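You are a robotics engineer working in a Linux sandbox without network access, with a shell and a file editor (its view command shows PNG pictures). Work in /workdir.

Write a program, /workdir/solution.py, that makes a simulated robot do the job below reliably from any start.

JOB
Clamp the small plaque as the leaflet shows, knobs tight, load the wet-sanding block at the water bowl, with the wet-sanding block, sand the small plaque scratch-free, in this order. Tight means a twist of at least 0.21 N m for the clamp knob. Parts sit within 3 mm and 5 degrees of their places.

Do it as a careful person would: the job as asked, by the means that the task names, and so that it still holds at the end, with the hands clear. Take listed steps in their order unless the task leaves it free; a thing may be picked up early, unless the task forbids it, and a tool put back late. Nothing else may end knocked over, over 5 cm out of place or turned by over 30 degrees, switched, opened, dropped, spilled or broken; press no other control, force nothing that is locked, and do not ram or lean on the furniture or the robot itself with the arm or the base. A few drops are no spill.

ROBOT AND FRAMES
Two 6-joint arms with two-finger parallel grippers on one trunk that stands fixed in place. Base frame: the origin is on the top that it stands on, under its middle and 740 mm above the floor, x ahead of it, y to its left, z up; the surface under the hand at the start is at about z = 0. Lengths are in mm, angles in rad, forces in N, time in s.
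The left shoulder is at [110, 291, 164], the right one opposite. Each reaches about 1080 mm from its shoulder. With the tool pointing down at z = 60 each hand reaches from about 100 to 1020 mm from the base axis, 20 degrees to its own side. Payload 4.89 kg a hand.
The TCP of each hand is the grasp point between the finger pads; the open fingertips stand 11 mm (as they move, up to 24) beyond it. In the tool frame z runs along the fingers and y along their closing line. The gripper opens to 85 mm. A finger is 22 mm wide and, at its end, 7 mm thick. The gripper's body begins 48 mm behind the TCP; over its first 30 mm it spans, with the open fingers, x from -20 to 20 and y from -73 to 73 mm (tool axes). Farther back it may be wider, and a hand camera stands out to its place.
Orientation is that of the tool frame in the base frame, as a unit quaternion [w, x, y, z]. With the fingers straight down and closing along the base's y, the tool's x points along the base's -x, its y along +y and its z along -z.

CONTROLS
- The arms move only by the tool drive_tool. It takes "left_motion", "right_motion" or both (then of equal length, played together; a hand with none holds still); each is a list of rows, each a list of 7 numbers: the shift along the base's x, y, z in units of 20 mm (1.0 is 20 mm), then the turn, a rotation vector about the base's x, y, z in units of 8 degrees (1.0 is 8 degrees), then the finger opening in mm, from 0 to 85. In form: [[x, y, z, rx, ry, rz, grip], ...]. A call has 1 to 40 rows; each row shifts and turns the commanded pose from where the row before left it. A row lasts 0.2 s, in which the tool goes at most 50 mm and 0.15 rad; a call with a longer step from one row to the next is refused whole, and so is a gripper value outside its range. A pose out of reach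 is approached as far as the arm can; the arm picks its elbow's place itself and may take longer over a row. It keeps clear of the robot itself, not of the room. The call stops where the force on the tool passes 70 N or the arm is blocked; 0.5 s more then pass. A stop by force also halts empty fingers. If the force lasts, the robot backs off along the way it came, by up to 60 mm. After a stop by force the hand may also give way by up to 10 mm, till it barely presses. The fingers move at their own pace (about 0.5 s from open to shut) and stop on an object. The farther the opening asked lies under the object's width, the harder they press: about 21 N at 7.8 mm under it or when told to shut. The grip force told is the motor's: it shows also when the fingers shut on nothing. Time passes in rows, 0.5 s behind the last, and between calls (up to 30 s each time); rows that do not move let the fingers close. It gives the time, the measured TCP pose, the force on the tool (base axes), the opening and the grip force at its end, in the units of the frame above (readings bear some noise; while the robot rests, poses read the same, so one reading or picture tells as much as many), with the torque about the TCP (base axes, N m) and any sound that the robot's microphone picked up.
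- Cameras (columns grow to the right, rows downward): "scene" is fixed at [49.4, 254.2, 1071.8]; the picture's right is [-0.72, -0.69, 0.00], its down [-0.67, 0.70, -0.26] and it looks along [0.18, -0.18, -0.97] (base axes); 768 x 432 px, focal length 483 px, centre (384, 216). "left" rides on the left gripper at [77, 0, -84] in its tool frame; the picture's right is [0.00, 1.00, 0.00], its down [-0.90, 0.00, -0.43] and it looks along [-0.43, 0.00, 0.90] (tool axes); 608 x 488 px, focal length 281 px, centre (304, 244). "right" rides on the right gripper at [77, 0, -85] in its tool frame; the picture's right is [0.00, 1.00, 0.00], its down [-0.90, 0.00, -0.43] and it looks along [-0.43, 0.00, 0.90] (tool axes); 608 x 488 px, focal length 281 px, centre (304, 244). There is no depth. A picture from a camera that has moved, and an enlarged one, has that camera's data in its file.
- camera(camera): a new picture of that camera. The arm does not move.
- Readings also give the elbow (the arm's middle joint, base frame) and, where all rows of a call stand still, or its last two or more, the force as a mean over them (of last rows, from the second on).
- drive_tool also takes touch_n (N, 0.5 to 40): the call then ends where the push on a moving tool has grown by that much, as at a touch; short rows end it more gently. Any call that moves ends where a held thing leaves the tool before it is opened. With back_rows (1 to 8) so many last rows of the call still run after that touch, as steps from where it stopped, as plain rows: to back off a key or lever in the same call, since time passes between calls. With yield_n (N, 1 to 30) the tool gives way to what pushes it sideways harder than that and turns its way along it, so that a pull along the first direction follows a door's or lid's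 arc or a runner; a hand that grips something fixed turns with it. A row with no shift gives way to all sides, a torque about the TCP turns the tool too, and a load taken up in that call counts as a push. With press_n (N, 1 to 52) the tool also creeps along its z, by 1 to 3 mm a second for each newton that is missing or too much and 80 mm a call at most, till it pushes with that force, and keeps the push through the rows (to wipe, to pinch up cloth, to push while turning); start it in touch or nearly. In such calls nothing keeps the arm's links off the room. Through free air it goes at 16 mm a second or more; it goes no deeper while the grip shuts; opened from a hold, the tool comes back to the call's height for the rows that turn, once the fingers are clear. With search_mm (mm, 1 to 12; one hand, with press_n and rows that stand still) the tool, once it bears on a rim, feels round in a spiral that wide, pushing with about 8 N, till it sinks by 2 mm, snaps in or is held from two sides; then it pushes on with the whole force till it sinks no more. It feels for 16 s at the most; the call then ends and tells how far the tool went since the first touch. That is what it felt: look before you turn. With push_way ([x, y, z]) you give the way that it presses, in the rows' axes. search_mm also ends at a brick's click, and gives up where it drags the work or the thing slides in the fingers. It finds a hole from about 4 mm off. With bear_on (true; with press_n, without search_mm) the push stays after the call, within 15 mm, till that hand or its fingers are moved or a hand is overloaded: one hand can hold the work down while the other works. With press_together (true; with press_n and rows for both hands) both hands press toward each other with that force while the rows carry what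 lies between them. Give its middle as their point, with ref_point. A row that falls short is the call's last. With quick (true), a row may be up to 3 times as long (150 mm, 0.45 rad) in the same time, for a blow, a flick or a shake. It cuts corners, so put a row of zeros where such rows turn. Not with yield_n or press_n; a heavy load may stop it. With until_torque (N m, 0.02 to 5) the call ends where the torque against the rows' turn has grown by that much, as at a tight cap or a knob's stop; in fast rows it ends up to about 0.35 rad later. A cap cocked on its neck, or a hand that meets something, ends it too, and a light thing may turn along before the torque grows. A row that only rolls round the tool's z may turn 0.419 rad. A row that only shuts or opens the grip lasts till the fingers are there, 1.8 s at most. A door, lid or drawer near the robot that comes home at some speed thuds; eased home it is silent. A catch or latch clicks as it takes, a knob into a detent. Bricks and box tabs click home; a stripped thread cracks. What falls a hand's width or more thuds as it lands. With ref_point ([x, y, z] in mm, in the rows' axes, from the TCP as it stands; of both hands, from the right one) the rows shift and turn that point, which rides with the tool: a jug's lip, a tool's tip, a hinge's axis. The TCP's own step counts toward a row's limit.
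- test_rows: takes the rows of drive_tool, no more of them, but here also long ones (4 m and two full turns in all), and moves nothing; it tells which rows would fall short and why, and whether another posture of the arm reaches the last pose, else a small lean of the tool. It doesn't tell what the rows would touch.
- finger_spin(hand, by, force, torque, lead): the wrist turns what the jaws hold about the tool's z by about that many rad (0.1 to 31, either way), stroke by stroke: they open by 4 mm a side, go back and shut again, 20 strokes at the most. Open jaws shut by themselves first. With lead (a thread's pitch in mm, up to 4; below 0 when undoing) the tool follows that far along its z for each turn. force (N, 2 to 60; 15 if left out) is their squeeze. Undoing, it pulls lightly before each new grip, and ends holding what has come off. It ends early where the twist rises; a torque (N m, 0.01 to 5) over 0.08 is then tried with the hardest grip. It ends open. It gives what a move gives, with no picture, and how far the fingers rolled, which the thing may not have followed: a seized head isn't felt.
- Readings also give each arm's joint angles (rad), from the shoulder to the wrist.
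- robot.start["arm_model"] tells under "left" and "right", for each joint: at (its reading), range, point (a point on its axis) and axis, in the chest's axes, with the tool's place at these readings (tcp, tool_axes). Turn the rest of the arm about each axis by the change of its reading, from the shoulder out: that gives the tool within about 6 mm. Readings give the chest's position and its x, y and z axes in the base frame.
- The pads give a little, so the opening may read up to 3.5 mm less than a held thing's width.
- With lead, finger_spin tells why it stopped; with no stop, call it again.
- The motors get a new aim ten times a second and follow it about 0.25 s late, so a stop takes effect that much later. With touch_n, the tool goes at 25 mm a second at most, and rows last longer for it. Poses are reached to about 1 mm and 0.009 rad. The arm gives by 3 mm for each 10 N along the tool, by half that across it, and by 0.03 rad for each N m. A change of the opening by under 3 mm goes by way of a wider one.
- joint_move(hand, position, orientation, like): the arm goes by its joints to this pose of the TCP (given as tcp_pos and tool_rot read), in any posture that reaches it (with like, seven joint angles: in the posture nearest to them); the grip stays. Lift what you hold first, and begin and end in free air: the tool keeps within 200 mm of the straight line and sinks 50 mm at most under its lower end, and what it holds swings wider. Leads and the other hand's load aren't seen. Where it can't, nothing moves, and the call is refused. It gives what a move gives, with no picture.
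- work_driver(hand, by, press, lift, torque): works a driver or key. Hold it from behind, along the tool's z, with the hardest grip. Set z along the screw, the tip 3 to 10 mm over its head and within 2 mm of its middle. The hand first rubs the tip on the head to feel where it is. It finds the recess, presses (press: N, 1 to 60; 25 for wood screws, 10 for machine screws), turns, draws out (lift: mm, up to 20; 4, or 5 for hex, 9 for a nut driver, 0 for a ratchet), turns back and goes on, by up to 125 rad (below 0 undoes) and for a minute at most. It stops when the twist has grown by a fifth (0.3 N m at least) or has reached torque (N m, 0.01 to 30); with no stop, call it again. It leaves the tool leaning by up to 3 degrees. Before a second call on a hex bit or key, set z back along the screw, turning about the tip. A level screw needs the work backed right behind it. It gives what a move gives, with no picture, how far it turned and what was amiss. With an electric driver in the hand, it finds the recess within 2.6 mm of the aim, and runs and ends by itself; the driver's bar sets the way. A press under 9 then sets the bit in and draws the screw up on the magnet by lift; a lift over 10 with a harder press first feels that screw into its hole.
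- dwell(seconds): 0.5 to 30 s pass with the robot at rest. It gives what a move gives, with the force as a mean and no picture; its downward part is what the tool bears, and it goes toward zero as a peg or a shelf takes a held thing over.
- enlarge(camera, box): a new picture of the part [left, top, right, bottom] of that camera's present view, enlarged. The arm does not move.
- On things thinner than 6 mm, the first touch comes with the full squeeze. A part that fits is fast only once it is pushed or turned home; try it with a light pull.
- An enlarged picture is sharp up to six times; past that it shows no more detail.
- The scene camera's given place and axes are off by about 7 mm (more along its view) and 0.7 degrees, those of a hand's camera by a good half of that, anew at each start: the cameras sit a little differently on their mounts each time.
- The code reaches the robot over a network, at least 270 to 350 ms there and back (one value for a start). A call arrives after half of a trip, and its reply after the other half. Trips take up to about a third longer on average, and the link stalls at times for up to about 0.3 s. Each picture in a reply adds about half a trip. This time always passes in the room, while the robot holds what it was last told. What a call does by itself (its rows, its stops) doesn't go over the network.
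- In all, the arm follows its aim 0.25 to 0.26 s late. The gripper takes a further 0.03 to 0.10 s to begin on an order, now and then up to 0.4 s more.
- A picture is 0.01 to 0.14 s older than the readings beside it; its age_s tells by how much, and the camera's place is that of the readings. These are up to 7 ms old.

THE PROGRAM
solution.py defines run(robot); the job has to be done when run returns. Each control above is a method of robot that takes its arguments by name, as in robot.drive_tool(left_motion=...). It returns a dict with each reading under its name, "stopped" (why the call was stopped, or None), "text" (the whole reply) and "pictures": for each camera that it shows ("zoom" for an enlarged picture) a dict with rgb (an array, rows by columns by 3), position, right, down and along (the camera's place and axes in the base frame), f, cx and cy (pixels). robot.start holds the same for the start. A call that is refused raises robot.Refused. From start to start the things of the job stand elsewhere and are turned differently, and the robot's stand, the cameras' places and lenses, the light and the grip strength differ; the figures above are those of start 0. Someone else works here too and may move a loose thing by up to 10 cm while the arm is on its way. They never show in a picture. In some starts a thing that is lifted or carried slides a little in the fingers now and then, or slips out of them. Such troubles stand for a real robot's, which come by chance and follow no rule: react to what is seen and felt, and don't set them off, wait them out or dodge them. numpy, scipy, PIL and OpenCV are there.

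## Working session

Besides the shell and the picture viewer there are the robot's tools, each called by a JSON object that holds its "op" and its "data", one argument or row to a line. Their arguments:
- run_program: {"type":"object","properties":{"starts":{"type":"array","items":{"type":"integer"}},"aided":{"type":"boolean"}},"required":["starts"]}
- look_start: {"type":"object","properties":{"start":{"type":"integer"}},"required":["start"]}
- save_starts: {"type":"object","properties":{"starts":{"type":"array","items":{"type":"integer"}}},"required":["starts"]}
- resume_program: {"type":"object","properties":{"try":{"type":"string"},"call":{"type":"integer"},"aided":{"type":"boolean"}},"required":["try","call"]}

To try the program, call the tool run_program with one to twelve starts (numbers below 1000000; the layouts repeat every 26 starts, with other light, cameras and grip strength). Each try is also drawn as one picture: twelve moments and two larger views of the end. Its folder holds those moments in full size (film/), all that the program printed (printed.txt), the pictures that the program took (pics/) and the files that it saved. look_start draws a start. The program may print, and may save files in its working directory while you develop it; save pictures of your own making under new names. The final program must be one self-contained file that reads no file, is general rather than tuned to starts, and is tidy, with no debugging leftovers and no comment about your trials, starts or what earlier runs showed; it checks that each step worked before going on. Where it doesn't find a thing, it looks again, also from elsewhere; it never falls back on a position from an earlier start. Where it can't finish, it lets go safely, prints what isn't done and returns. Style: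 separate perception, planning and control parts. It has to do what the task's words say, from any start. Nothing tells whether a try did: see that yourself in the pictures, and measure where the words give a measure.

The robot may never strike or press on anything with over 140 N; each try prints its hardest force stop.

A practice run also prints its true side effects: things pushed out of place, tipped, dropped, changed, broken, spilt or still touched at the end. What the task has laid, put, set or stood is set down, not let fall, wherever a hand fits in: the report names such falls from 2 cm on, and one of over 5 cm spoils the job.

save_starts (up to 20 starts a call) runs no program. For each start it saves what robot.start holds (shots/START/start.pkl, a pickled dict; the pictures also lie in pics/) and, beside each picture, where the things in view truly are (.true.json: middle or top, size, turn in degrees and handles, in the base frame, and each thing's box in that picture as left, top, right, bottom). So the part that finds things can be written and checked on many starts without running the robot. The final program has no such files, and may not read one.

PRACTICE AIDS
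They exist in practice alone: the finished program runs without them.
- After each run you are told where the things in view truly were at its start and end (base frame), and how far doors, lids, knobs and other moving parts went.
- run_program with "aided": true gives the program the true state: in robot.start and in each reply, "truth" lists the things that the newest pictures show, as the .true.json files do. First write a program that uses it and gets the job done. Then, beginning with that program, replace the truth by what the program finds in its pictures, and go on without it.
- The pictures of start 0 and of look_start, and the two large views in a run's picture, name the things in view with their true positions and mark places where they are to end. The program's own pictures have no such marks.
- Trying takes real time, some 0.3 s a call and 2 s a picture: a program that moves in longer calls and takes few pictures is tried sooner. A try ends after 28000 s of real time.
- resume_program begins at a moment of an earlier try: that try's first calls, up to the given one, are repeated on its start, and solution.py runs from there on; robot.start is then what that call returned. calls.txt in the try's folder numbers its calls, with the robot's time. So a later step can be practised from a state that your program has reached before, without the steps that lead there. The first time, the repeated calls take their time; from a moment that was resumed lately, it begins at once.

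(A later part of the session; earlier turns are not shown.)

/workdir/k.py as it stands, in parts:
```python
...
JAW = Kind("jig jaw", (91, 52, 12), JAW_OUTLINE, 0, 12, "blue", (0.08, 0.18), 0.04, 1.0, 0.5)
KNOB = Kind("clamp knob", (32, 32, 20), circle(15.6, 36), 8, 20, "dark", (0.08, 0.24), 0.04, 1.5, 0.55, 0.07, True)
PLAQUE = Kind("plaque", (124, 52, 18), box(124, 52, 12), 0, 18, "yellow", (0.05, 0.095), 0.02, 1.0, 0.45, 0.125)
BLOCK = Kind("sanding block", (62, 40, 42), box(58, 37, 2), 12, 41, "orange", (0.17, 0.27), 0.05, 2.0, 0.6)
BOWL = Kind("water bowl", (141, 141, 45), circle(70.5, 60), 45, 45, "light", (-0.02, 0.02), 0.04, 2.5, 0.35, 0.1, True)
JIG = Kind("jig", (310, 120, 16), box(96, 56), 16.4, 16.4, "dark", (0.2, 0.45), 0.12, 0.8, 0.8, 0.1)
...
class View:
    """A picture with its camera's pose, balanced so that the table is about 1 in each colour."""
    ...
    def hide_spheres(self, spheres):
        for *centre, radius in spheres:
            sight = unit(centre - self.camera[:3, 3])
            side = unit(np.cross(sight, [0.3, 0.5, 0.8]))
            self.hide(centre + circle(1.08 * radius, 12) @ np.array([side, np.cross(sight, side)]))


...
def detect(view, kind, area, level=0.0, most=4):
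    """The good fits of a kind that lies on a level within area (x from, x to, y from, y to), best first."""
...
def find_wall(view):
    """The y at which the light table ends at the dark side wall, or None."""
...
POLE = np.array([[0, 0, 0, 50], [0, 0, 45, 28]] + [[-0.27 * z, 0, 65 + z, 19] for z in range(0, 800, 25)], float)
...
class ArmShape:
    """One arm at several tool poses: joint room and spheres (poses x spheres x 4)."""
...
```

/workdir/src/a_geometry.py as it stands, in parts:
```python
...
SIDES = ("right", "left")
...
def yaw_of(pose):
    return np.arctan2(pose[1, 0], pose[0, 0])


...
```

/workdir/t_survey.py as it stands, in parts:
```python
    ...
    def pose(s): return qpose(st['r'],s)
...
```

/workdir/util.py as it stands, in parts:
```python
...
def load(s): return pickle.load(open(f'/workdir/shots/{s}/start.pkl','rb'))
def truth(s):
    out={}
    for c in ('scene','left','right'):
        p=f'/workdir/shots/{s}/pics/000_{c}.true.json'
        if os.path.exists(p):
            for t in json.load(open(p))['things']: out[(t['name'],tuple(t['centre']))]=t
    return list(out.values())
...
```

```bash
cd /workdir; cat src/e_plan.py; cat t_survey.py; cat util.py; cat t5.py t7.py
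```

```text
CARRY_HEIGHT = 72.0    # of a carried thing's underside: over the studs, the bowl and all else on the table
LOOK_HEIGHT = 90.0     # of the hand over its grasp while it looks
OPENING = {JAW: 68.0, KNOB: 52.0, PLAQUE: 70.0, BLOCK: 58.0}
GRIP_WIDTH = {JAW: 52.0, KNOB: 31.0, PLAQUE: 52.0, BLOCK: 38.0}
FINGERTIP_HEIGHT = {JAW: 1.8, KNOB: 7.7, PLAQUE: 4.0, BLOCK: 17.0}
LEANS = {JAW: (0, 12, 22), KNOB: (0,), PLAQUE: (0, 12, 24), BLOCK: (0, 12, 24, 34)}


def other_side(side):
    return SIDES[1 - SIDES.index(side)]


def column(side):
    """The spheres of an arm that stay where they are, however it moves."""
    return ArmShape(side, flat(*ARM_FOOT[side][:2] + [400, 0], 300) @ DOWN).trunk[0, :5]


def load_spheres(kind, hold):
    """Spheres in the tool frame that cover a held thing."""
    length, width, height = kind.size
    radius = min(height, width) / 2
    centres = [(x, y, height / 2) for x in np.linspace(-1, 1, 5) * (length / 2 - radius)
               for y in (radius - width / 2, width / 2 - radius)]
    return np.column_stack([apply(hold, centres), np.full(len(centres), radius)])


def grasps(kind, anywhere):
    """Tool poses in a thing's frame, with their costs. A jaw that is to go on its stud is held at that hole."""
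    places = (JAW_HOLE,) if kind is JAW and not anywhere else (0.0, 18.0, -18.0) if kind in (JAW, PLAQUE) else (0.0,)
    yaws = range(0, 360, 30 if kind.round else 180)
    leans = {sign * lean for lean in (LEANS[BLOCK] if kind.round and anywhere else LEANS[kind]) for sign in (1, -1)}
    for place, yaw, lean in itertools.product(places, yaws, sorted(leans)):
        height = FINGERTIP_HEIGHT[kind] + 11 * abs(np.sin(deg(lean)))
        tips = flat(place, 0, height, deg(yaw)) @ turn(y=deg(lean)) @ DOWN
        yield tips @ shift(z=-fingertip_reach(GRIP_WIDTH[kind])), (lean / 24) ** 2 + (abs(place) == 18)


def carried(pose):
    """A pose lifted to where things are carried."""
    return raised(pose, max(CARRY_HEIGHT - pose[2, 3], 40.0))


def strain(margins):
    """The cost of a set of poses from their margins: it grows as room gets scarce."""
    least = margins.min(0)
    return np.inf if least.min() < 0 else float((2 * np.clip(1 - least / [40, 20, 15, 30, 30, 8], 0, None) ** 2).sum())


@dataclass
class Plan:
    """How one arm takes a thing and where it goes with it."""
    side: str
    grasp: np.ndarray
    stops: list    # the thing's pose at each stage
    poses: list    # the tool's poses on the way
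    cost: float


def transfer_plans(room, thing, stages, anywhere=False):
    """The ways to take a thing through stages, the best first.

    A stage is a list of choices; a choice is a list of the thing's poses, the main one first.
    """
    plans = []
    for side, (grasp, cost) in itertools.product(SIDES, grasps(thing.kind, anywhere)):
        empty = Mover(side, room, OPENING[thing.kind], None, column(other_side(side)), (thing,))
        poses = [raised(thing.pose @ grasp, by) for by in (0, LOOK_HEIGHT / 2, LOOK_HEIGHT)]
        cost += strain(empty.margins(poses)) + 0.3 * (side == "left")
        loaded = replace(empty, opening=GRIP_WIDTH[thing.kind], load=load_spheres(thing.kind, inv(grasp)),
                         ignore=[t for t in room.things if t is thing or not t.loose or t.kind is BOWL])
        stops = []
        for stage in stages:
            if not np.isfinite(cost):
                break
            ways = [[pose @ grasp for pose in (*choice, carried(choice[0]))] for choice in stage]
            margins = loaded.margins(ways).reshape(len(ways), len(ways[0]), -1)
            costs = [strain(spare) + 0.1 * angle(way[0], poses[-1]) for spare, way in zip(margins, ways)]
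            best = int(np.argmin(costs))
            cost += costs[best]
            stops.append(stage[best][0])
            poses += ways[best]
        if np.isfinite(cost):
            plans.append(Plan(side, grasp, stops, poses, cost))
    return sorted(plans, key=lambda plan: plan.cost)


def free_spots(room, views, thing, near):
    """Places on the bare table with room for a thing and the fingers, the nearest to near first."""
    half = thing.kind.size[0] / 2 + 12
    places = np.array([(x, y, 10.0) for x in range(120, 560, 20) for y in range(-340, int(room.wall), 20)])
    discs = np.column_stack([places, np.full(len(places), max(half + 8, 55))])[:, None]
    clear = np.min([room.thing_gap(discs, (thing,)), room.fixture_gap(discs),
                    sphere_gap(discs, np.concatenate([POLE, *map(column, SIDES)]))], axis=0) > 0
    for x, y, _ in sorted(places[clear], key=lambda place: np.hypot(*(place - near)[:2])):
        if bare_table(views, flat(x, y), 0.8 * half):
            yield [flat(x, y, 0, deg(yaw)) for yaw in range(0, 360, 45)]


def relay_plans(room, views, thing, stages):
    """The ways to set a thing down somewhere else from where it can be taken through stages."""
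    between = (thing.pose[:3, 3] + stages[0][0][0][:3, 3]) / 2
    plans = []
    for spots in itertools.islice(free_spots(room, views, thing, between), 0, 160, 2):
        for spot in spots[:1] if thing.kind.round else spots:
            moved = Thing(thing.kind, spot)
            later = replace(room, things=[moved if t is thing else t for t in room.things])
            first = transfer_plans(room, thing, [[[spot]]], anywhere=True)[:1]
            second = first and transfer_plans(later, moved, stages)[:1]
            if second:
                plans.append(replace(first[0], cost=first[0].cost + second[0].cost))
        if len(plans) >= 12:
            break
    return sorted(plans, key=lambda plan: plan.cost)


@functools.cache
def resting_poses(side):
    foot, poses = ARM_FOOT[side], []
    for azimuth, ahead, height in itertools.product(range(-45, 106, 15), (70, 130, 200, 300, 400), (340, 440, 560, 680)):
        heading = -HAND[side] * deg(azimuth)
        poses.append(flat(*foot[:2], height, heading) @ shift(ahead, HAND[side] * WRIST_OFFSET) @ DOWN)
    return np.array(poses)


def parking_poses(idle, now, spheres):
    """Poses in which an idle arm keeps out of the spheres, the best first. It may be where it is now."""
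    poses = np.concatenate([[now], resting_poses(idle.side)])
    own = idle.margins(poses)[:, [0, 1, 2, 4]].min(1)
    body = idle.shape(poses).all[:, 5:]
    gap = np.array([sphere_gap(each, spheres) if spare >= 0 else -np.inf for each, spare in zip(body, own)])
    way = np.linalg.norm(poses[:, :3, 3] - now[:3, 3], axis=1)
    merit = np.minimum(gap, 60) + np.minimum(own, 20) - 0.02 * way - 0.02 * poses[:, 2, 3] + 8 * (way == 0)
    return [poses[k] for k in np.argsort(-merit) if gap[k] > 15]


def jaw_seats(jig, end):
    return [[jig @ turn(z=end) @ shift(STUD_AT - JAW_HOLE, 0, JIG.size[2])]]


def knob_seats(jig, end):
    """Each choice holds the turns that the hand makes while it spins the knob."""
    seat = jig @ turn(z=end) @ shift(STUD_AT, 0, JIG.size[2] + JAW.size[2])
    return [[seat @ turn(z=deg(yaw + more)) for more in (0, -50, 50)] for yaw in range(0, 360, 30)]


def plaque_seats(jig):
    return [[jig @ flat(0, 0, JIG.high, yaw)] for yaw in (0, np.pi)]


def dips(bowl):
    return [[flat(*bowl[:2, 3], BOWL_FLOOR, deg(yaw))] for yaw in range(0, 360, 20)]


def sanding_poses(jig):
    """The block in the middle of the plaque and at the corners of its strokes, lengthwise or crosswise."""
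    top = jig @ shift(z=JIG.high + PLAQUE.high)
    corners = [(0, 0), (STROKE, SIDESTEP), (STROKE, -SIDESTEP), (-STROKE, SIDESTEP), (-STROKE, -SIDESTEP)]
    return [[top @ flat(x, y, 0, deg(yaw)) for x, y in corners] for yaw in range(0, 360, 90)]


STROKE, SIDESTEP = 47.0, 9.0
import pickle
def leaflet_distance(l,p): return 1e3
def qpose(r,side):
    T=np.eye(4); w,x,y,z=r[side+'_tool_rot']; T[:3,:3]=Rotation.from_quat([x,y,z,w]).as_matrix(); T[:3,3]=r[side+'_tcp_pos']; return T
def rows_of(start,poses,grip):
    out=[]
    for a,b in zip([start,*poses],poses):
        out.append([*map(float,(b[:3,3]-a[:3,3])/20),*map(float,np.degrees(rotation_between(a,b))/8),float(grip)])
    return out
def find_wall(p):
    pose=np.eye(4); pose[:3]=np.array([p[k] for k in('right','down','along','position')],float).T
    c=pose[:3,3]; g=np.log(np.asarray(p['rgb'],np.float32).mean(2)+5); g[295:]=np.nan
    xs=np.arange(0,720,6.); ys=np.arange(c[1]-30,c[1]+400,2.)
    X,Y=np.meshgrid(xs,ys); l=apply(inv(pose),np.stack([X,Y,0*X],-1)); uv=(np.array([p['cx'],p['cy']])-.5+p['f']*l[...,:2]/np.maximum(l[...,2:],1e-3)).astype('float32')
    im=cv2.remap(g,uv[...,0],uv[...,1],cv2.INTER_LINEAR,borderValue=np.nan)
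    step=np.full_like(im,np.nan); step[6:-6]=im[:-12]-im[12:]
    s=np.nan_to_num(np.nanpercentile(step,30,axis=1))*(np.isfinite(step).sum(1)>25)
    return ys[np.convolve(s,np.ones(9)/9,'same').argmax()]
def run(robot):
    import warnings; warnings.simplefilter('ignore')
    st={'r':robot.start}; room=Room(wall=find_wall(robot.start['pictures']['left'])); V=[]
    def pose(s): return qpose(st['r'],s)
    def go(side,goal):
        oth=[s for s in SIDES if s!=side][0]
        m=Mover(side,room,other=ArmShape(oth,pose(oth)).all[0])
        mg=m.margins([goal])[0]
        if mg.min()<0: print('goal tight',side,goal[:3,3],mg.round()); return False
        for path in m.routes(pose(side),goal):
            for k in range(0,len(path),40):
                st['r']=robot.drive_tool(**{side+'_motion':rows_of(pose(side),path[k:k+40],85)})
                if st['r']['stopped']: print(st['r']['stopped'])
            if distance(pose(side),goal)>6: print('short',side,goal[:3,3],pose(side)[:3,3],mg.round()); return False
            return True
        print('no route',side,goal[:3,3]); return False
    def look(side,tag):
        r=robot.camera(camera=side); V.append(dict(tag=tag,side=side,pic=r['pictures'][side],tcp={s:pose(s) for s in SIDES},truth=r.get('truth')))
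    for s in SIDES: V.append(dict(tag='start',side=s,pic=robot.start['pictures'][s],tcp={s:pose(s) for s in SIDES},truth=robot.start.get('truth')))
    for s in SIDES:
        p=pose(s).copy(); p[2,3]=max(p[2,3],380); go(s,p)
    w=room.wall
    def T(x,y,z,a): return flat(x,y,z,deg(a))@DOWN
    if go('left',T(330,w-200,380,0)): look('left','L0')
    if go('left',T(330,w-200,380,165)): look('left','L1')
    go('left',T(330,w-180,520,0))
    y0=min(w-520,200)
    for tag,p in (('R0',T(330,y0,380,0)),('R1',T(300,y0-130,380,0)),('R2',T(330,y0-180,380,170)),('R3',T(330,y0+20,380,170)),('R4',T(160,y0-20,380,90))):
        if go('right',p): look('right',tag)
    pickle.dump(V,open('views.pkl','wb'))
import pickle,json,cv2,numpy as np,glob,os
def load(s): return pickle.load(open(f'/workdir/shots/{s}/start.pkl','rb'))
def truth(s):
    out={}
    for c in ('scene','left','right'):
        p=f'/workdir/shots/{s}/pics/000_{c}.true.json'
        if os.path.exists(p):
            for t in json.load(open(p))['things']: out[(t['name'],tuple(t['centre']))]=t
    return list(out.values())
def pic(path):
    path=path.replace('.png','').replace('.json','')
    d=json.load(open(path+'.json'))
    for k in ('position','right','down','along'): d[k]=np.array(d[k],float)
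    d['rgb']=cv2.imread(path+'.png')[:,:,::-1].copy()
    return d
def ray(p,u,v): return p['along']+p['right']*(u-p['cx'])/p['f']+p['down']*(v-p['cy'])/p['f']
def onz(p,u,v,z=0):
    d=ray(p,u,v); return p['position']+d*(z-p['position'][2])/d[2]
def proj(p,X):
    X=np.asarray(X,float)-p['position']; w=X@p['along']
    return np.stack([p['cx']+p['f']*(X@p['right'])/w,p['cy']+p['f']*(X@p['down'])/w],-1)
def mont(files,cols,out,scale=1):
    ims=[cv2.imread(f) if isinstance(f,str) else f for f in files]
    ims=[cv2.resize(i,None,fx=scale,fy=scale,interpolation=cv2.INTER_AREA) for i in ims]
    h=max(i.shape[0] for i in ims); w=max(i.shape[1] for i in ims)
    ims=[cv2.copyMakeBorder(i,0,h-i.shape[0],0,w-i.shape[1],0) for i in ims]
    while len(ims)%cols: ims.append(ims[0]*0)
    cv2.imwrite(out,np.vstack([np.hstack(ims[k:k+cols]) for k in range(0,len(ims),cols)]))
from k import *
import pickle,glob,collections,time
from util import mont
np.set_printoptions(precision=2,suppress=True,linewidth=200)
NAMES={JAW:'jig jaw',KNOB:'clamp knob',PLAQUE:'small plaque',BLOCK:'wet-sanding block',BOWL:'water bowl',JIG:'jig'}
def mk(w,op=85):
    v=View(w['pic'])
    for s in SIDES:
        A=ArmShape(s,w['tcp'][s])
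        v.hide_spheres(A.trunk[0] if s==w['side'] else A.all[0])
    v.hide_spheres(POLE)
    for b in gripper_bodies(op): v.hide(apply(w['tcp'][w['side']],b))
    return v
if __name__=='__main__':
  ims=[]; TP=collections.defaultdict(list); FP=collections.defaultdict(list); t0=time.time(); n=0
  for f in sorted(glob.glob('runs/016_*/views.pkl')):
    V=pickle.load(open(f,'rb')); T={(t['name'],*t['centre']):t for w in V for t in w['truth']}.values()
    cnt=collections.Counter()
    for w in V:
        v=mk(w); n+=1
        im=w['pic']['rgb'][:,:,::-1].copy(); im[v.hidden>0]=im[v.hidden>0]//2+np.array([0,0,80],'uint8')
        for kind in NAMES:
            for fit in detect(v,kind,(20,560,-300,800)):
                c=[t for t in T if t['name']==NAMES[kind] and np.hypot(*(fit.pose[:2,3]-t['centre'][:2]))<15]
                ok=bool(c) or (kind is JIG and 220<fit.pose[0,3]<320 and fit.support>.6)
                if c and not kind.round:
                    e=wrap(yaw_of(fit.pose)-deg(c[0]['yaw'])); e=e if kind is JAW else wrap(2*e)/2
                    ok=abs(e)<deg(8)
                (TP if ok else FP)[kind.name].append((fit.score,fit.seen,fit.support))
                if fit.good and ok: cnt[(kind.name,tuple(c[0]['centre']) if c else 0)]+=1
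                if fit.good and not ok: print('FP',f,w['tag'],kind.name,fit.pose[:2,3].round(),np.round([fit.score,fit.seen,fit.support],2))
                if fit.good: cv2.polylines(im,[v.project(apply(fit.pose,kind.silhouette(apply(inv(fit.pose),v.camera[:3,3]))[0])).round().astype('int32')],True,(0,255,0) if ok else (255,0,255))
        ims.append(im)
    print(f,[(k[0][:6],c) for k,c in sorted(cnt.items(),key=lambda a:a[0][0])])
  print((time.time()-t0)/n)
  for k in TP: print(k,len(TP[k]),np.percentile(TP[k],[5,25,50],axis=0).T.ravel(),'| FP',len(FP[k]),np.max(FP[k],0) if FP[k] else '')
  mont(ims[2::9][:12],4,'v/a.png',.8)
from t5 import *
for f in sorted(glob.glob('runs/016_*/views.pkl')):
    V=pickle.load(open(f,'rb')); T={(t['name'],*t['centre']):t for w in V for t in w['truth']}.values()
    vs=[mk(w) for w in V]; wall=find_wall(vs[1]); t0=time.time()
    Lf=find_leaflet([v for v,w in zip(vs,V) if w['tag'] in('start','L0','R0','R1')]); t1=time.time()-t0
    L=[t for t in T if 'leaflet' in t['name']]
    cnt=collections.Counter()
    for v,w in zip(vs,V):
        v.hide(Lf.corners()); v.hide([(x,wall+15,z) for x in(-300,900) for z in(0,250)])
        for kind in NAMES:
            for fit in detect(v,kind,(60,520,-280,wall-60)):
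                c=[t for t in T if t['name']==NAMES[kind] and np.hypot(*(fit.pose[:2,3]-t['centre'][:2]))<15]
                ok=bool(c) or (kind is JIG and 180<fit.pose[0,3]<320)
                if ok and fit.merit>.8: cnt[(kind.name,tuple(c[0]['centre']) if c else 0)]+=1
                if not ok: print('  FP',w['tag'],kind.name,fit.pose[:2,3].round(),np.round([fit.seen,fit.support],2))
    print(f[9:16],wall,'leaf',(apply(Lf.pose,[96,0,0])[:2]-L[0]['centre'][:2]).round() if L else '',round(Lf.doubt),round(t1,1),[(k[0][-4:],c) for k,c in sorted(cnt.items(),key=lambda a:a[0][0])])
```

View /workdir/start0/pics/000_scene.png

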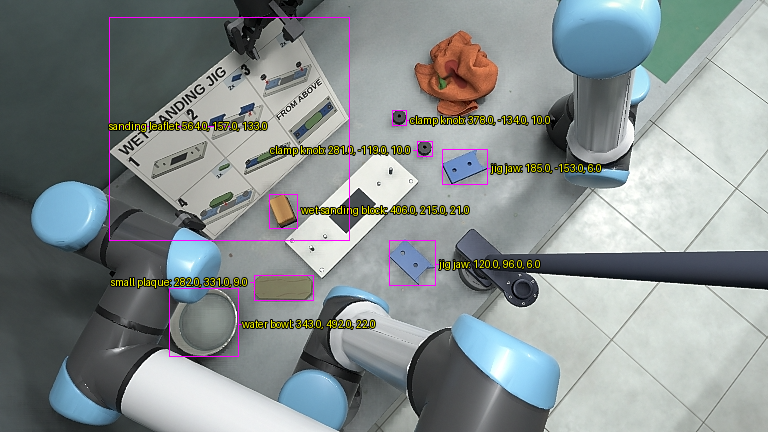

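View /workdir/start0/pics/000_right.png

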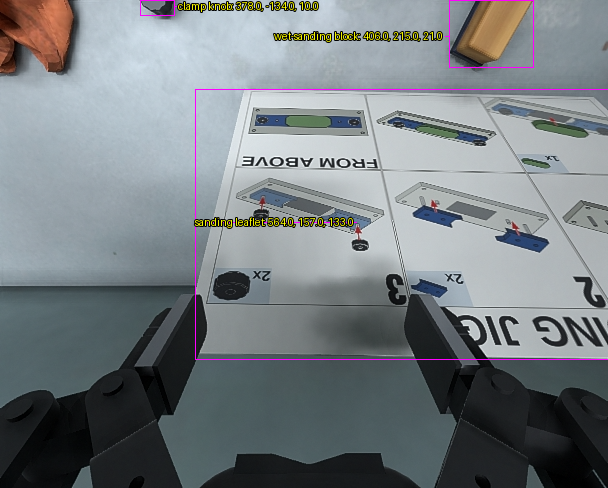

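```bash
cd /workdir; cat exp_core.py; ls runs; ls runs/015*; cat runs/013_start0/calls.txt | head -60
```

```text
import numpy as np, pickle
from scipy.spatial.transform import Rotation as Rot
def qR(q): return Rot.from_quat([q[1],q[2],q[3],q[0]]).as_matrix()
VIEWS=[]; VERB=False
def dump(): pickle.dump(VIEWS,open('views.pkl','wb'))
DOWN=np.diag([-1.,1,-1])
def Rz(a): return Rot.from_euler('z',a,degrees=True).as_matrix()
class Arm:
    def __init__(s,robot,side):
        s.r=robot; s.side=side; s.grip=85; s.upd(robot.start); s.p=s.pos.copy(); s.R=s.rot.copy()
    def upd(s,r):
        s.last=r
        s.pos=np.array(r[s.side+'_tcp_pos']); s.rot=qR(r[s.side+'_tool_rot'])
        s.f=np.array(r[s.side+'_wrist_force']); s.w=r[s.side+'_width']
    def rows(s,p,R,step=40,grip=None):
        d=np.array(p,float)-s.p; rv=Rot.from_matrix(R@s.R.T).as_rotvec()
        n=int(max(1,np.ceil(np.linalg.norm(d)/step),np.ceil(np.linalg.norm(rv)/0.14)))
        return [[*map(float,d/n/20),*map(float,np.degrees(rv)/n/8),float(s.grip)]]*n
    def go(s,p=None,R=None,step=40,grip=None,still=0,**k):
        if grip is not None: s.grip=grip
        p=s.p if p is None else np.array(p,float); R=s.R if R is None else R
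        s.p=s.pos.copy(); s.R=s.rot.copy()
        rows=s.rows(p,R,step)+[[0,0,0,0,0,0,float(s.grip)]]*still
        r=s.r.drive_tool(**{s.side+'_motion':rows},**k)
        s.upd(r); s.p=p; s.R=R
        if r['stopped'] or k or VERB: print(s.side,'go',np.round(p,1),'->',s.pos,'f',s.f,'w',s.w,'rot',np.round(np.degrees(Rot.from_matrix(s.rot@R.T).as_rotvec()),2),'t',r['t'])
        if r['stopped'] or k: print('    ',msg(r))
        return r
    def look(s):
        r=s.r.camera(camera=s.side); p=r['pictures'][s.side]; p['tcp']=s.pos.copy(); p['R']=s.rot.copy(); p['side']=s.side; VIEWS.append(p); return p
def zoomat(robot,side,pic,P,half):
    X=np.array(P,float)-pic['position']; w=X@pic['along']
    u=pic['cx']+pic['f']*(X@pic['right'])/w; v=pic['cy']+pic['f']*(X@pic['down'])/w
    h=half*pic['f']/w
    H,W=pic['rgb'].shape[:2]
    return robot.enlarge(camera=side,box=[max(0,int(u-h)),max(0,int(v-h*.8)),min(W,int(u+h)),min(H,int(v+h*.8))])
def msg(r): return ' | '.join(l for l in r['text'].split('\n') if not l.startswith(('left_','right_','chest','t:')) and 'joints allow' not in l)
def settle(A,p,R,tol=.45):
    for i in range(8):
        A.go(p,R)
        if np.linalg.norm(A.pos[:2]-np.array(p)[:2])<tol: break
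def show(A,r,tag=''):
    A.upd(r); print(tag,A.pos,'f',A.f,'m',r[A.side+'_moment'],'w',A.w,r[A.side+'_finger_force'],'t',r['t'],msg(r))
def still(A,n=2,grip=None,**k):
    if grip is not None: A.grip=grip
    r=A.r.drive_tool(**{A.side+'_motion':[[0,0,0,0,0,0,float(A.grip)]]*n},**k); show(A,r,'still'); return r
003_start7
004_start0
005_start0
006_start0
007_start0
008_start0
009_start0
010_start0
011_start0
012_start0
013_start0
014_start0
015_start0
016_start0
016_start1
016_start11
016_start12
016_start13
016_start15
016_start17
016_start2
016_start24
016_start4
016_start7
016_start8
calls.txt
film
film.png
pics
printed.txt
solution.py
views.pkl
1 1.7 s drive_tool
2 4.4 s drive_tool
3 5.8 s drive_tool
4 6.7 s drive_tool
5 7.8 s drive_tool
6 9.0 s drive_tool
7 10.7 s drive_tool
8 11.8 s drive_tool
9 12.2 s camera
10 15.2 s drive_tool
11 18.0 s drive_tool
12 18.9 s drive_tool
13 23.3 s drive_tool
14 33.6 s drive_tool
15 33.8 s camera
16 35.5 s drive_tool
17 36.7 s drive_tool
18 38.1 s drive_tool
19 38.5 s camera
20 41.9 s drive_tool
21 43.2 s drive_tool
22 44.4 s drive_tool
23 46.2 s drive_tool
24 47.4 s drive_tool
25 47.6 s camera
26 49.8 s drive_tool
27 51.9 s drive_tool
28 52.9 s drive_tool
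29 53.8 s drive_tool
30 54.8 s drive_tool
31 55.9 s drive_tool
32 57.3 s drive_tool
33 63.5 s drive_tool
34 63.7 s camera
35 65.3 s drive_tool
36 66.5 s drive_tool
37 68.1 s drive_tool
38 68.4 s camera
39 72.0 s drive_tool
40 73.0 s drive_tool
41 74.1 s drive_tool
42 75.1 s drive_tool
43 76.2 s drive_tool
44 77.2 s drive_tool
45 78.1 s drive_tool
46 79.1 s drive_tool
47 80.2 s drive_tool
48 82.0 s drive_tool
49 83.8 s drive_tool
50 84.8 s drive_tool
51 85.2 s camera
52 86.8 s drive_tool
53 87.8 s drive_tool
54 89.4 s drive_tool
55 95.2 s drive_tool
56 95.4 s camera
57 157.5 s finger_spin
58 157.7 s camera
59 218.9 s finger_spin
60 219.1 s camera
```

```bash
cd /workdir; for r in 011 013 015; do echo "=== $r"; sed -n '/^def run/,$p' runs/${r}_start0/solution.py; done; cat runs/011_start0/printed.txt | cut -c1-400 | head -70
```

```text
=== 011
def run(robot):
    robot.start=robot.dwell(seconds=.5)
    L=Arm(robot,'left'); R=Arm(robot,'right')
    J=np.array([295.1,104.8])
    c=np.array([378,-134.]); t=J+[0,124]
    R.go([*c,120],DOWN,grip=55); settle(R,[*c,50],DOWN); R.go([*c,30.5],step=5); g=R.pos.copy(); still(R,1,0); 
    R.go([*c,100]);  R.go([*t,100]); settle(R,[*t,g[2]+50],DOWN); print('target',t,R.pos,g)
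    R.go([*t,g[2]+20],step=2,touch_n=3); still(R,3,press_n=6,search_mm=3)
    for i in range(6):
        r=robot.finger_spin(hand='right',by=31,force=15,torque=.3,lead=1.25); show(R,r,'spin')
        if 'nothing' in r['text'] or 'twist' in r['text']: break
    R.grip=60; R.go(R.pos+[0,0,60],R.rot); R.look()
    R.go([330,0,150],DOWN);R.go([300,-250,250],DOWN)
    c=np.array([282,331.]); 
    L.go([*c,120],Rz(44)@DOWN,grip=72); settle(L,[*c,50],Rz(44)@DOWN,.8); L.go([*c,25],step=5); g=L.pos.copy(); still(L,1,0)
    L.go([*c,95]); L.look(); L.go([*J,95],Rz(90)@DOWN); settle(L,[*J,g[2]+33],Rz(90)@DOWN); L.look()
    L.go([*J,g[2]+10],step=2,touch_n=4); still(L,3,press_n=8,search_mm=3); L.look()
    still(L,1,70); L.go([*J,120]); p=L.look(); zoomat(robot,'left',p,[*J,34],70)
    dump()
=== 013
def run(robot):
    global VERB
    VERB=True
    robot.start=robot.dwell(seconds=.5)
    L=Arm(robot,'left'); R=Arm(robot,'right')
    J=np.array([295.1,104.8])
    L.go([480,440,450])
    c=np.array([282,331.]); 
    R.go([*c,120],Rz(44)@DOWN,grip=72); settle(R,[*c,50],Rz(44)@DOWN,.8); R.go([*c,25],step=5); g=R.pos.copy(); still(R,1,0)
    if R.w<45: return
    R.go([*c,105]); R.look(); R.go([*J,105],Rz(90)@DOWN); settle(R,[*J,g[2]+33],Rz(90)@DOWN,.6); R.look()
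    R.go([*J,g[2]+10],step=2,touch_n=4); still(R,3,press_n=8,search_mm=3); R.look()
    still(R,1,70); R.go([*J,120]); p=R.look(); zoomat(robot,'right',p,[*J,34],70)
    R.go([300,-250,250],DOWN)
    L.go([420,330,200])
    c=np.array([406,215.]); S=Rz(-21)@DOWN
    L.go([*c,120],S,grip=60); settle(L,[*c,80],S,.8); L.go([*c,42],step=8); g=L.pos.copy(); still(L,1,0)
    L.go([*c,120]); L.look()
    L.go([345,478,120],DOWN); L.look()
    L.go([345,478,80]); L.go([345,478,40],step=4,touch_n=3); still(L,5); L.look(); robot.camera(camera='scene')
    L.go([345,478,120]); L.look()
    L.go([*J,120],Rz(90)@DOWN); L.look()
    L.go([*J,g[2]+42]); L.go([*J,g[2]+25],step=2,touch_n=3); L.look()
    dump()
=== 015
def run(robot):
    global VERB
    robot.start=robot.dwell(seconds=.5)
    L=Arm(robot,'left'); R=Arm(robot,'right')
    J=np.array([295.1,104.8])
    R.go([300,-250,250],DOWN)
    L.go([380,330,200])
    c=np.array([406,215.]); S=Rz(-21)@Ry(-20)@DOWN; c=c-5*np.array([np.cos(-.366),np.sin(-.366)])
    L.go([*c,120],S,grip=60); L.go([*c,80],S); L.go([*c,42],step=8); g=L.pos.copy(); still(L,1,0)
    L.go([*c,120])
    S=Rz(90)@Ry(-20)@DOWN
    L.go([360,330,120],S)
    L.go([343,480,120],S)
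    L.go([343,480,80]); L.go([343,480,35],step=4,touch_n=3); still(L,5)
    L.go([343,480,120])
    def view():
        L.go([J[0],J[1]+75,130],S); p=L.look(); zoomat(robot,'left',p,[*J,34],75)
    view()
    for k in range(4):
        L.go([J[0],J[1]-5,g[2]+42],S); L.go([J[0],J[1]-5,g[2]+25],step=2,touch_n=3)
        def seg(dx,dy,n): return [[dx/n/20,dy/n/20,0,0,0,0,0.]]*n
        rows=seg(-8,40,4)+seg(0,-80,8)+seg(16,0,2)+seg(0,80,8)+seg(0,-80,8)+seg(-8,40,4)
        r=robot.drive_tool(left_motion=rows,press_n=10,push_way=[0,0,-1]); show(L,r,'sand')
        L.go([*L.pos[:2],100]); view()
    dump()
still [ 377.8 -134.3   31.4] f [-0.9 -0.9  0. ] m [-0.03, 0.03, -0.01] w 32.2 20.7 t 270.3 
target [295.1 228.8] [295.3 229.2  80.6] [ 377.9 -134.3   31.1]
right go [295.1 228.8  51.1] -> [295.5 228.7  71.8] f [-0.4  0.9  0.2] w 32.2 rot [ 0.34  0.11 -0.23] t 278.9
     stopped in row 7 (right hand): the force on the tool changed by as much as was asked; the commanded pose now lies on the row's line, as far along as the tool got
still [294.5 228.9  66.9] f [0.1 1.  0.6] m [-0.01, -0.03, -0.01] w 32.2 20.8 t 284.0 the right tool went since the first touch: [-0.2, 0.0, -0.1] | stopped in row 3 (right hand): it sank and bears again, or is held from two sides; the commanded pose is now the measured one
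spin [295.  229.1  63.5] f [ 0.  -0.4 -0.8] m [-0.01, -0.01, 0.02] w 48.1 0.1 t 346.4 fingers rolled: 17.279 | strokes: 7
spin [295.6 229.4  61. ] f [0.1 0.2 0.3] m [0.02, -0.02, 0.0] w 48.1 0.0 t 406.6 fingers rolled: 15.708 | strokes: 6
spin [295.6 229.3  60.5] f [ 0.2 -0.9  0.9] m [0.02, 0.02, -0.02] w 48.1 0.0 t 441.8 fingers rolled: 5.219 | strokes: 4 | stopped: the twist at the wrist rose to the torque asked for
still [281.9 330.4  41.8] f [-1.2  0.8  7.7] m [-0.04, 0.06, 0.02] w 0.1 11.2 t 455.3 
left go [282. 331.  95.] -> [281.2 331.4  52.7] f [-0.1 -0.5  0.3] w 0.1 rot [ 0.07 -0.47  0.05] t 456.5
     stopped in row 2 (left hand): the held thing left the tool; the commanded pose is now the measured one
left go [295.1 104.8  95. ] -> [272.9 227.5  67.9] f [-9.4  3.5  8.2] w 0.1 rot [  2.69   2.85 -22.1 ] t 458.8
     stops so far: 1, the hardest at 70 N | stopped in row 5 (left hand): the force on the tool passed its limit at 70 N (the readings are from after the stop); the commanded pose is now the measured one
left go [295.1 104.8  50. ] -> [295.4 104.8  49. ] f [-0.2  0.  -0.4] w 0.1 rot [-0.08 -0.08  0.16] t 471.5
     stops so far: 1, the hardest at 70 N
still [299.8 106.   39.8] f [-0.8  0.7  1.5] m [0.04, -0.01, -0.01] w 0.1 17.0 t 483.9 the left tool went since the first touch: [4.2, 0.4, 0.0] | stops so far: 2, the hardest at 70 N | stopped in row 3 (left hand): the force on the tool passed its limit at 70 N (the readings are from after the stop); the commanded pose is now the measured one
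still [299.7 105.9  39.8] f [ 0.7 -0.4  0.5] m [0.0, -0.04, -0.03] w 70.7 0.0 t 486.0 stops so far: 2, the hardest at 70 N
```

```bash
cd /workdir; cat runs/015_start0/printed.txt | cut -c1-420 | head -50; python -c "
from util import *
for s in range(26):
    T=truth(s)
    print(s,[(t['name'].split()[-1][:4],[int(c) for c in t['centre'][:2]],int(t['yaw'])) for t in T])
"
```

```text
still [402.1 216.5  43.6] f [-0.2 -0.3  0.6] m [-0.02, -0.01, -0.04] w 37.9 20.8 t 504.2 stops so far: 1
left go [343. 480.  35.] -> [343.6 481.   48.6] f [-0.6 -0.3  0. ] w 37.9 rot [-0.46  0.    0.  ] t 514.9
     stops so far: 1 | stopped in row 10 (left hand): the force on the tool changed by as much as was asked; the commanded pose now lies on the row's line, as far along as the tool got
still [342.8 480.4  48.8] f [ 0.2  0.2 -0.4] m [0.01, -0.03, 0.0] w 37.9 21.3 t 516.7 stops so far: 1
left go [295.1  99.8  68.4] -> [294.9  99.3  77.8] f [0.1 0.4 1. ] w 37.9 rot [ 0.11  0.09 -0.07] t 525.0
     stops so far: 1 | stopped in row 7 (left hand): the force on the tool changed by as much as was asked; the commanded pose now lies on the row's line, as far along as the tool got
sand [296.2  97.5  77.3] f [-0.2 -2.7 10.4] m [0.05, -0.03, -0.03] w 37.9 20.8 t 532.7 stops so far: 1
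left go [295.1  99.8  68.4] -> [295.9  99.9  77.6] f [ 0.5 -0.8  0.8] w 37.9 rot [-0.13  0.01 -0.08] t 539.9
     stops so far: 1 | stopped in row 7 (left hand): the force on the tool changed by as much as was asked; the commanded pose now lies on the row's line, as far along as the tool got
sand [296.6  98.4  77.2] f [-0.2 -1.6 10.2] m [0.01, 0.02, 0.01] w 37.9 20.8 t 547.5 stops so far: 1
left go [295.1  99.8  68.4] -> [295.6  99.8  77.2] f [ 0.8 -0.6  0.3] w 37.9 rot [-0.13 -0.15 -0.11] t 554.5
     stops so far: 1 | stopped in row 6 (left hand): the force on the tool changed by as much as was asked; the commanded pose now lies on the row's line, as far along as the tool got
sand [297.1  98.4  77. ] f [ 0.7 -0.8 10.2] m [0.04, 0.0, -0.02] w 37.9 20.5 t 562.2 stops so far: 1
left go [295.1  99.8  68.4] -> [295.   99.8  77.3] f [ 1.   0.  -0.3] w 37.9 rot [-0.29 -0.17  0.05] t 569.5
     stops so far: 1 | stopped in row 7 (left hand): the force on the tool changed by as much as was asked; the commanded pose now lies on the row's line, as far along as the tool got
sand [296.2  98.   76.8] f [ 0.2 -2.4 10.9] m [-0.01, -0.01, 0.0] w 37.9 21.0 t 577.1 stops so far: 1
0 [('plaq', [282, 331], 44), ('jaw', [185, -153], 68), ('jaw', [120, 96], 0), ('knob', [281, -119], 140), ('knob', [378, -134], 137), ('bloc', [406, 215], 159), ('bowl', [343, 492], -76), ('leaf', [564, 157], -91)]
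1 [('plaq', [282, 322], 177), ('jaw', [143, -35], -47), ('jaw', [245, -113], -98), ('knob', [410, 110], -168), ('knob', [310, -119], 1), ('bloc', [408, 307], 93), ('bowl', [275, 489], -150), ('leaf', [567, 117], -97)]Traceback (most recent call last):
  File "<string>", line 5, in <module>
    print(s,[(t['name'].split()[-1][:4],[int(c) for c in t['centre'][:2]],int(t['yaw'])) for t in T])
                                                                              ~^^^^^^^
KeyError: 'yaw'
```

```bash
cd /workdir; cat > mk.sh <<'E'
cat src/a_geometry.py src/a2_things.py src/b_percept.py src/c_arm.py src/d_route.py src/e_plan.py > k.py
E
sh mk.sh; cat > t10.py <<'E'
from k import *
from util import load,truth
import pickle
from t_surv import qpose
NAMES={'jig jaw':JAW,'clamp knob':KNOB,'small plaque':PLAQUE,'wet-sanding block':BLOCK,'water bowl':BOWL}
out={}
for s in range(26):
    st=load(s); T=truth(s)
    v=View(st['pictures']['scene'])
    for sd in SIDES: v.hide_spheres(ArmShape(sd,qpose(st,sd)).all[0])
    v.hide_spheres(POLE)
    f=detect(v,JIG,(150,350,0,500))
    wall=find_wall(View(st['pictures']['left']))
    print(s,wall,[(x.pose[:2,3].round(),round(np.degrees(yaw_of(x.pose))),round(x.merit,2)) for x in f],[(t['name'].split()[-1][:4],*[int(c) for c in t['centre'][:2]],int(t.get('yaw',999))) for t in T])
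E
cat > t_surv.py <<'E'
from k import *
def qpose(r,side):
    T=np.eye(4); w,x,y,z=r[side+'_tool_rot']; T[:3,:3]=Rotation.from_quat([x,y,z,w]).as_matrix(); T[:3,3]=r[side+'_tcp_pos']; return T
E
python t10.py
```

```text
0 553.5 [(array([303.,  92.]), 90, np.float64(1.0))] [('plaq', 282, 331, 44), ('jaw', 185, -153, 68), ('jaw', 120, 96, 0), ('knob', 281, -119, 140), ('knob', 378, -134, 137), ('bloc', 406, 215, 159), ('bowl', 343, 492, -76), ('leaf', 564, 157, -91)]
1 552.8 [(array([285., 124.]), 90, np.float64(1.0))] [('plaq', 282, 322, 177), ('jaw', 143, -35, -47), ('jaw', 245, -113, -98), ('knob', 410, 110, -168), ('knob', 310, -119, 1), ('bloc', 408, 307, 93), ('bowl', 275, 489, -150), ('leaf', 567, 117, -97)]
2 556.4 [(array([290., 100.]), 91, np.float64(1.0))] [('plaq', 105, 203, 107), ('jaw', 64, -122, -179), ('jaw', 256, -113, -32), ('knob', 436, -57, -108), ('knob', 357, -138, -31), ('bloc', 420, 205, -175), ('bowl', 361, 399, -77), ('leaf', 576, 101, -90), ('t-sh', 353, -317, 999)]
3 551.4 [(array([292., 105.]), 89, np.float64(1.0))] [('plaq', 370, 310, 1), ('jaw', 129, -10, 173), ('jaw', 214, -217, 89), ('knob', 410, 22, 139), ('knob', 416, -74, -124), ('bloc', 429, 133, -161), ('bowl', 352, 446, 80), ('leaf', 598, 193, -86), ('t-sh', 353, -317, 999)]
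4 552.0 [(array([291., 108.]), 90, np.float64(1.0))] [('plaq', 300, 300, -15), ('jaw', 436, 44, 119), ('jaw', 128, 61, 31), ('knob', 321, -105, 74), ('knob', 415, -165, 163), ('bloc', 450, 333, -42), ('bowl', 290, 453, 59), ('leaf', 613, 118, -89)]
5 556.3 [(array([289., 100.]), 89, np.float64(1.0))] [('plaq', 244, 320, -148), ('jaw', 108, -68, -177), ('jaw', 426, 20, 101), ('knob', 331, -96, -3), ('knob', 358, -178, 108), ('bloc', 399, 340, 76), ('bowl', 251, 467, -85), ('leaf', 603, 78, -96), ('t-sh', 353, -317, 999)]
6 552.3 [(array([300., 113.]), 90, np.float64(1.0))] [('jaw', 121, 62, -165), ('jaw', 278, -142, -102), ('knob', 453, -4, 129), ('knob', 444, -191, -115), ('bloc', 462, 265, -52), ('bowl', 409, 433, 61), ('leaf', 609, -4, -92), ('t-sh', 353, -317, 999)]
7 758.0 [] [('plaq', 322, 542, 1), ('jaw', 147, 82, -43), ('jaw', 161, 196, 5), ('knob', 413, 286, 67), ('knob', 317, 97, -178), ('bloc', 295, 650, 93), ('bowl', 142, 655, -169), ('t-sh', 353, -117, 999), ('leaf', 601, 333, -82)]
8 607.8 [(array([299., 156.]), 90, np.float64(1.0))] [('plaq', 212, 335, 33), ('jaw', 443, 191, -166), ('jaw', 383, -49, 0), ('knob', 417, 23, -124), ('knob', 439, -143, 150), ('bloc', 446, 318, -75), ('bowl', 240, 491, -168), ('leaf', 622, 144, -88), ('t-sh', 353, -267, 999)]
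9 560.1 [(array([287., 110.]), 90, np.float64(1.0))] [('plaq', 316, 320, -177), ('jaw', 138, -68, 113), ('jaw', 303, -128, -105), ('knob', 425, -47, 169), ('knob', 378, -171, -111), ('bloc', 434, 191, 104), ('bowl', 311, 459, 13), ('leaf', 602, 201, -94)]
10 652.0 [(array([286., 208.]), 91, np.float64(1.0))] [('plaq', 355, 409, -2), ('jaw', 164, 208, 86), ('jaw', 69, 123, 120), ('knob', 434, 148, 19), ('knob', 359, -34, 98), ('bloc', 418, 284, -156), ('bowl', 253, 550, 88), ('leaf', 606, 175, -92), ('t-sh', 353, -217, 999)]
11 855.5 [] [('plaq', 280, 655, -20), ('jaw', 289, 148, -13), ('jaw', 150, 299, -21), ('knob', 439, 207, 121), ('knob', 524, 194, 148), ('bloc', 396, 652, 65), ('bowl', 102, 666, 170), ('t-sh', 353, -17, 999)]
12 555.4 [(array([246.,  99.]), 91, np.float64(1.0))] [('plaq', 202, 337, -179), ('jaw', 121, -146, -57), ('jaw', 322, -160, 60), ('knob', 376, 126, -76), ('knob', 385, -1, 37), ('bloc', 328, 321, 114), ('bowl', 236, 479, -132), ('leaf', 537, 67, -90), ('t-sh', 303, -317, 999)]
13 753.6 [(array([295., 295.]), 91, np.float64(0.85))] [('plaq', 311, 537, -32), ('jaw', 145, 88, -8), ('jaw', 421, 240, 103), ('knob', 393, 121, 146), ('knob', 507, 126, 17), ('bloc', 415, 407, 163), ('bowl', 111, 667, 121), ('t-sh', 353, -117, 999)]
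14 553.1 [(array([289., 112.]), 90, np.float64(1.0))] [('plaq', 185, 272, 29), ('jaw', 126, -43, -43), ('jaw', 167, 80, 76), ('knob', 419, 21, -6), ('knob', 470, -74, -1), ('bloc', 426, 123, 69), ('bowl', 350, 459, -147), ('leaf', 596, 181, -83), ('t-sh', 353, -317, 999)]
15 557.7 [(array([201., 117.]), 89, np.float64(1.0))] [('plaq', 36, 285, -178), ('jaw', 71, -121, -152), ('jaw', 60, 116, -150), ('knob', 340, -111, 65), ('knob', 289, -173, -41), ('bloc', 302, 199, 20), ('bowl', 312, 461, 54), ('leaf', 507, 33, -89)]
16 559.9 [(array([293., 112.]), 90, np.float64(1.0))] [('plaq', 235, 358, -173), ('jaw', 123, 64, -30), ('knob', 425, -26, -23), ('knob', 418, -139, 107), ('bloc', 433, 100, -61), ('bowl', 333, 495, -85), ('leaf', 610, 215, -85), ('t-sh', 354, -317, 999)]
17 558.1 [(array([292., 106.]), 90, np.float64(1.0))] [('plaq', 256, 437, 104), ('jaw', 135, 124, 139), ('jaw', 121, -135, -29), ('knob', 412, 9, -131), ('knob', 446, -73, -110), ('bloc', 361, 319, -174), ('bowl', 433, 473, 179), ('leaf', 595, 103, -87)]
18 565.2 [(array([288., 114.]), 90, np.float64(1.0))] [('plaq', 110, 234, 58), ('jaw', 135, 53, 136), ('jaw', 119, -69, -38), ('knob', 256, -86, 14), ('knob', 386, -133, -38), ('bloc', 384, 292, -8), ('bowl', 359, 430, -142), ('leaf', 594, 83, -93)]
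19 561.9 [(array([290.,  99.]), 90, np.float64(1.0))] [('plaq', 127, 230, 13), ('jaw', 178, -68, -110), ('jaw', 141, 51, -61), ('knob', 420, 3, 13), ('knob', 348, -129, 86), ('bloc', 417, 118, 25), ('bowl', 365, 445, -107), ('leaf', 599, 163, -84), ('t-sh', 353, -317, 999)]
20 654.2 [(array([306., 209.]), 90, np.float64(0.81))] [('plaq', 250, 414, 3), ('jaw', 107, 132, -45), ('jaw', 121, 7, 104), ('knob', 421, 148, 168), ('knob', 401, 9, 1), ('bloc', 407, 222, 91), ('bowl', 456, 537, -109), ('leaf', 584, 205, -90), ('t-sh', 353, -217, 999)]
21 556.6 [(array([302., 109.]), 89, np.float64(1.0))] [('plaq', 114, 191, 129), ('jaw', 324, -139, -108), ('jaw', 115, -29, -57), ('knob', 406, -73, -58), ('knob', 401, -200, 38), ('bloc', 259, 325, -23), ('bowl', 333, 477, -42), ('leaf', 604, 122, -95), ('t-sh', 353, -317, 999)]
22 555.1 [(array([285., 109.]), 91, np.float64(1.0))] [('plaq', 150, 279, 32), ('jaw', 167, 55, -139), ('jaw', 323, -145, -70), ('knob', 493, -82, -176), ('knob', 448, -185, -72), ('bloc', 400, 284, -66), ('bowl', 338, 419, 79), ('leaf', 595, 184, -87), ('t-sh', 353, -317, 999)]
23 548.5 [(array([317., 107.]), 91, np.float64(1.0))] [('plaq', 194, 293, 17), ('jaw', 102, -41, -80), ('jaw', 227, -114, -59), ('knob', 412, 101, 2), ('knob', 453, -179, 163), ('bloc', 409, 210, -100), ('bowl', 297, 447, -17), ('leaf', 594, 109, -93), ('t-sh', 353, -317, 999)]
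24 858.0 [] [('plaq', 317, 605, 167), ('jaw', 125, 218, -138), ('jaw', 333, 142, 6), ('knob', 383, 319, 172), ('knob', 464, 357, -64), ('bloc', 473, 680, -134), ('bowl', 86, 736, 35), ('t-sh', 353, -17, 999)]
25 765.6 [] [('plaq', 318, 568, -175), ('jaw', 132, 2, 14), ('jaw', 154, 267, -68), ('knob', 437, 128, -126), ('knob', 346, 76, 50), ('bloc', 393, 464, -66), ('bowl', 128, 614, 7), ('leaf', 586, 274, -91), ('t-sh', 353, -117, 999)]
```

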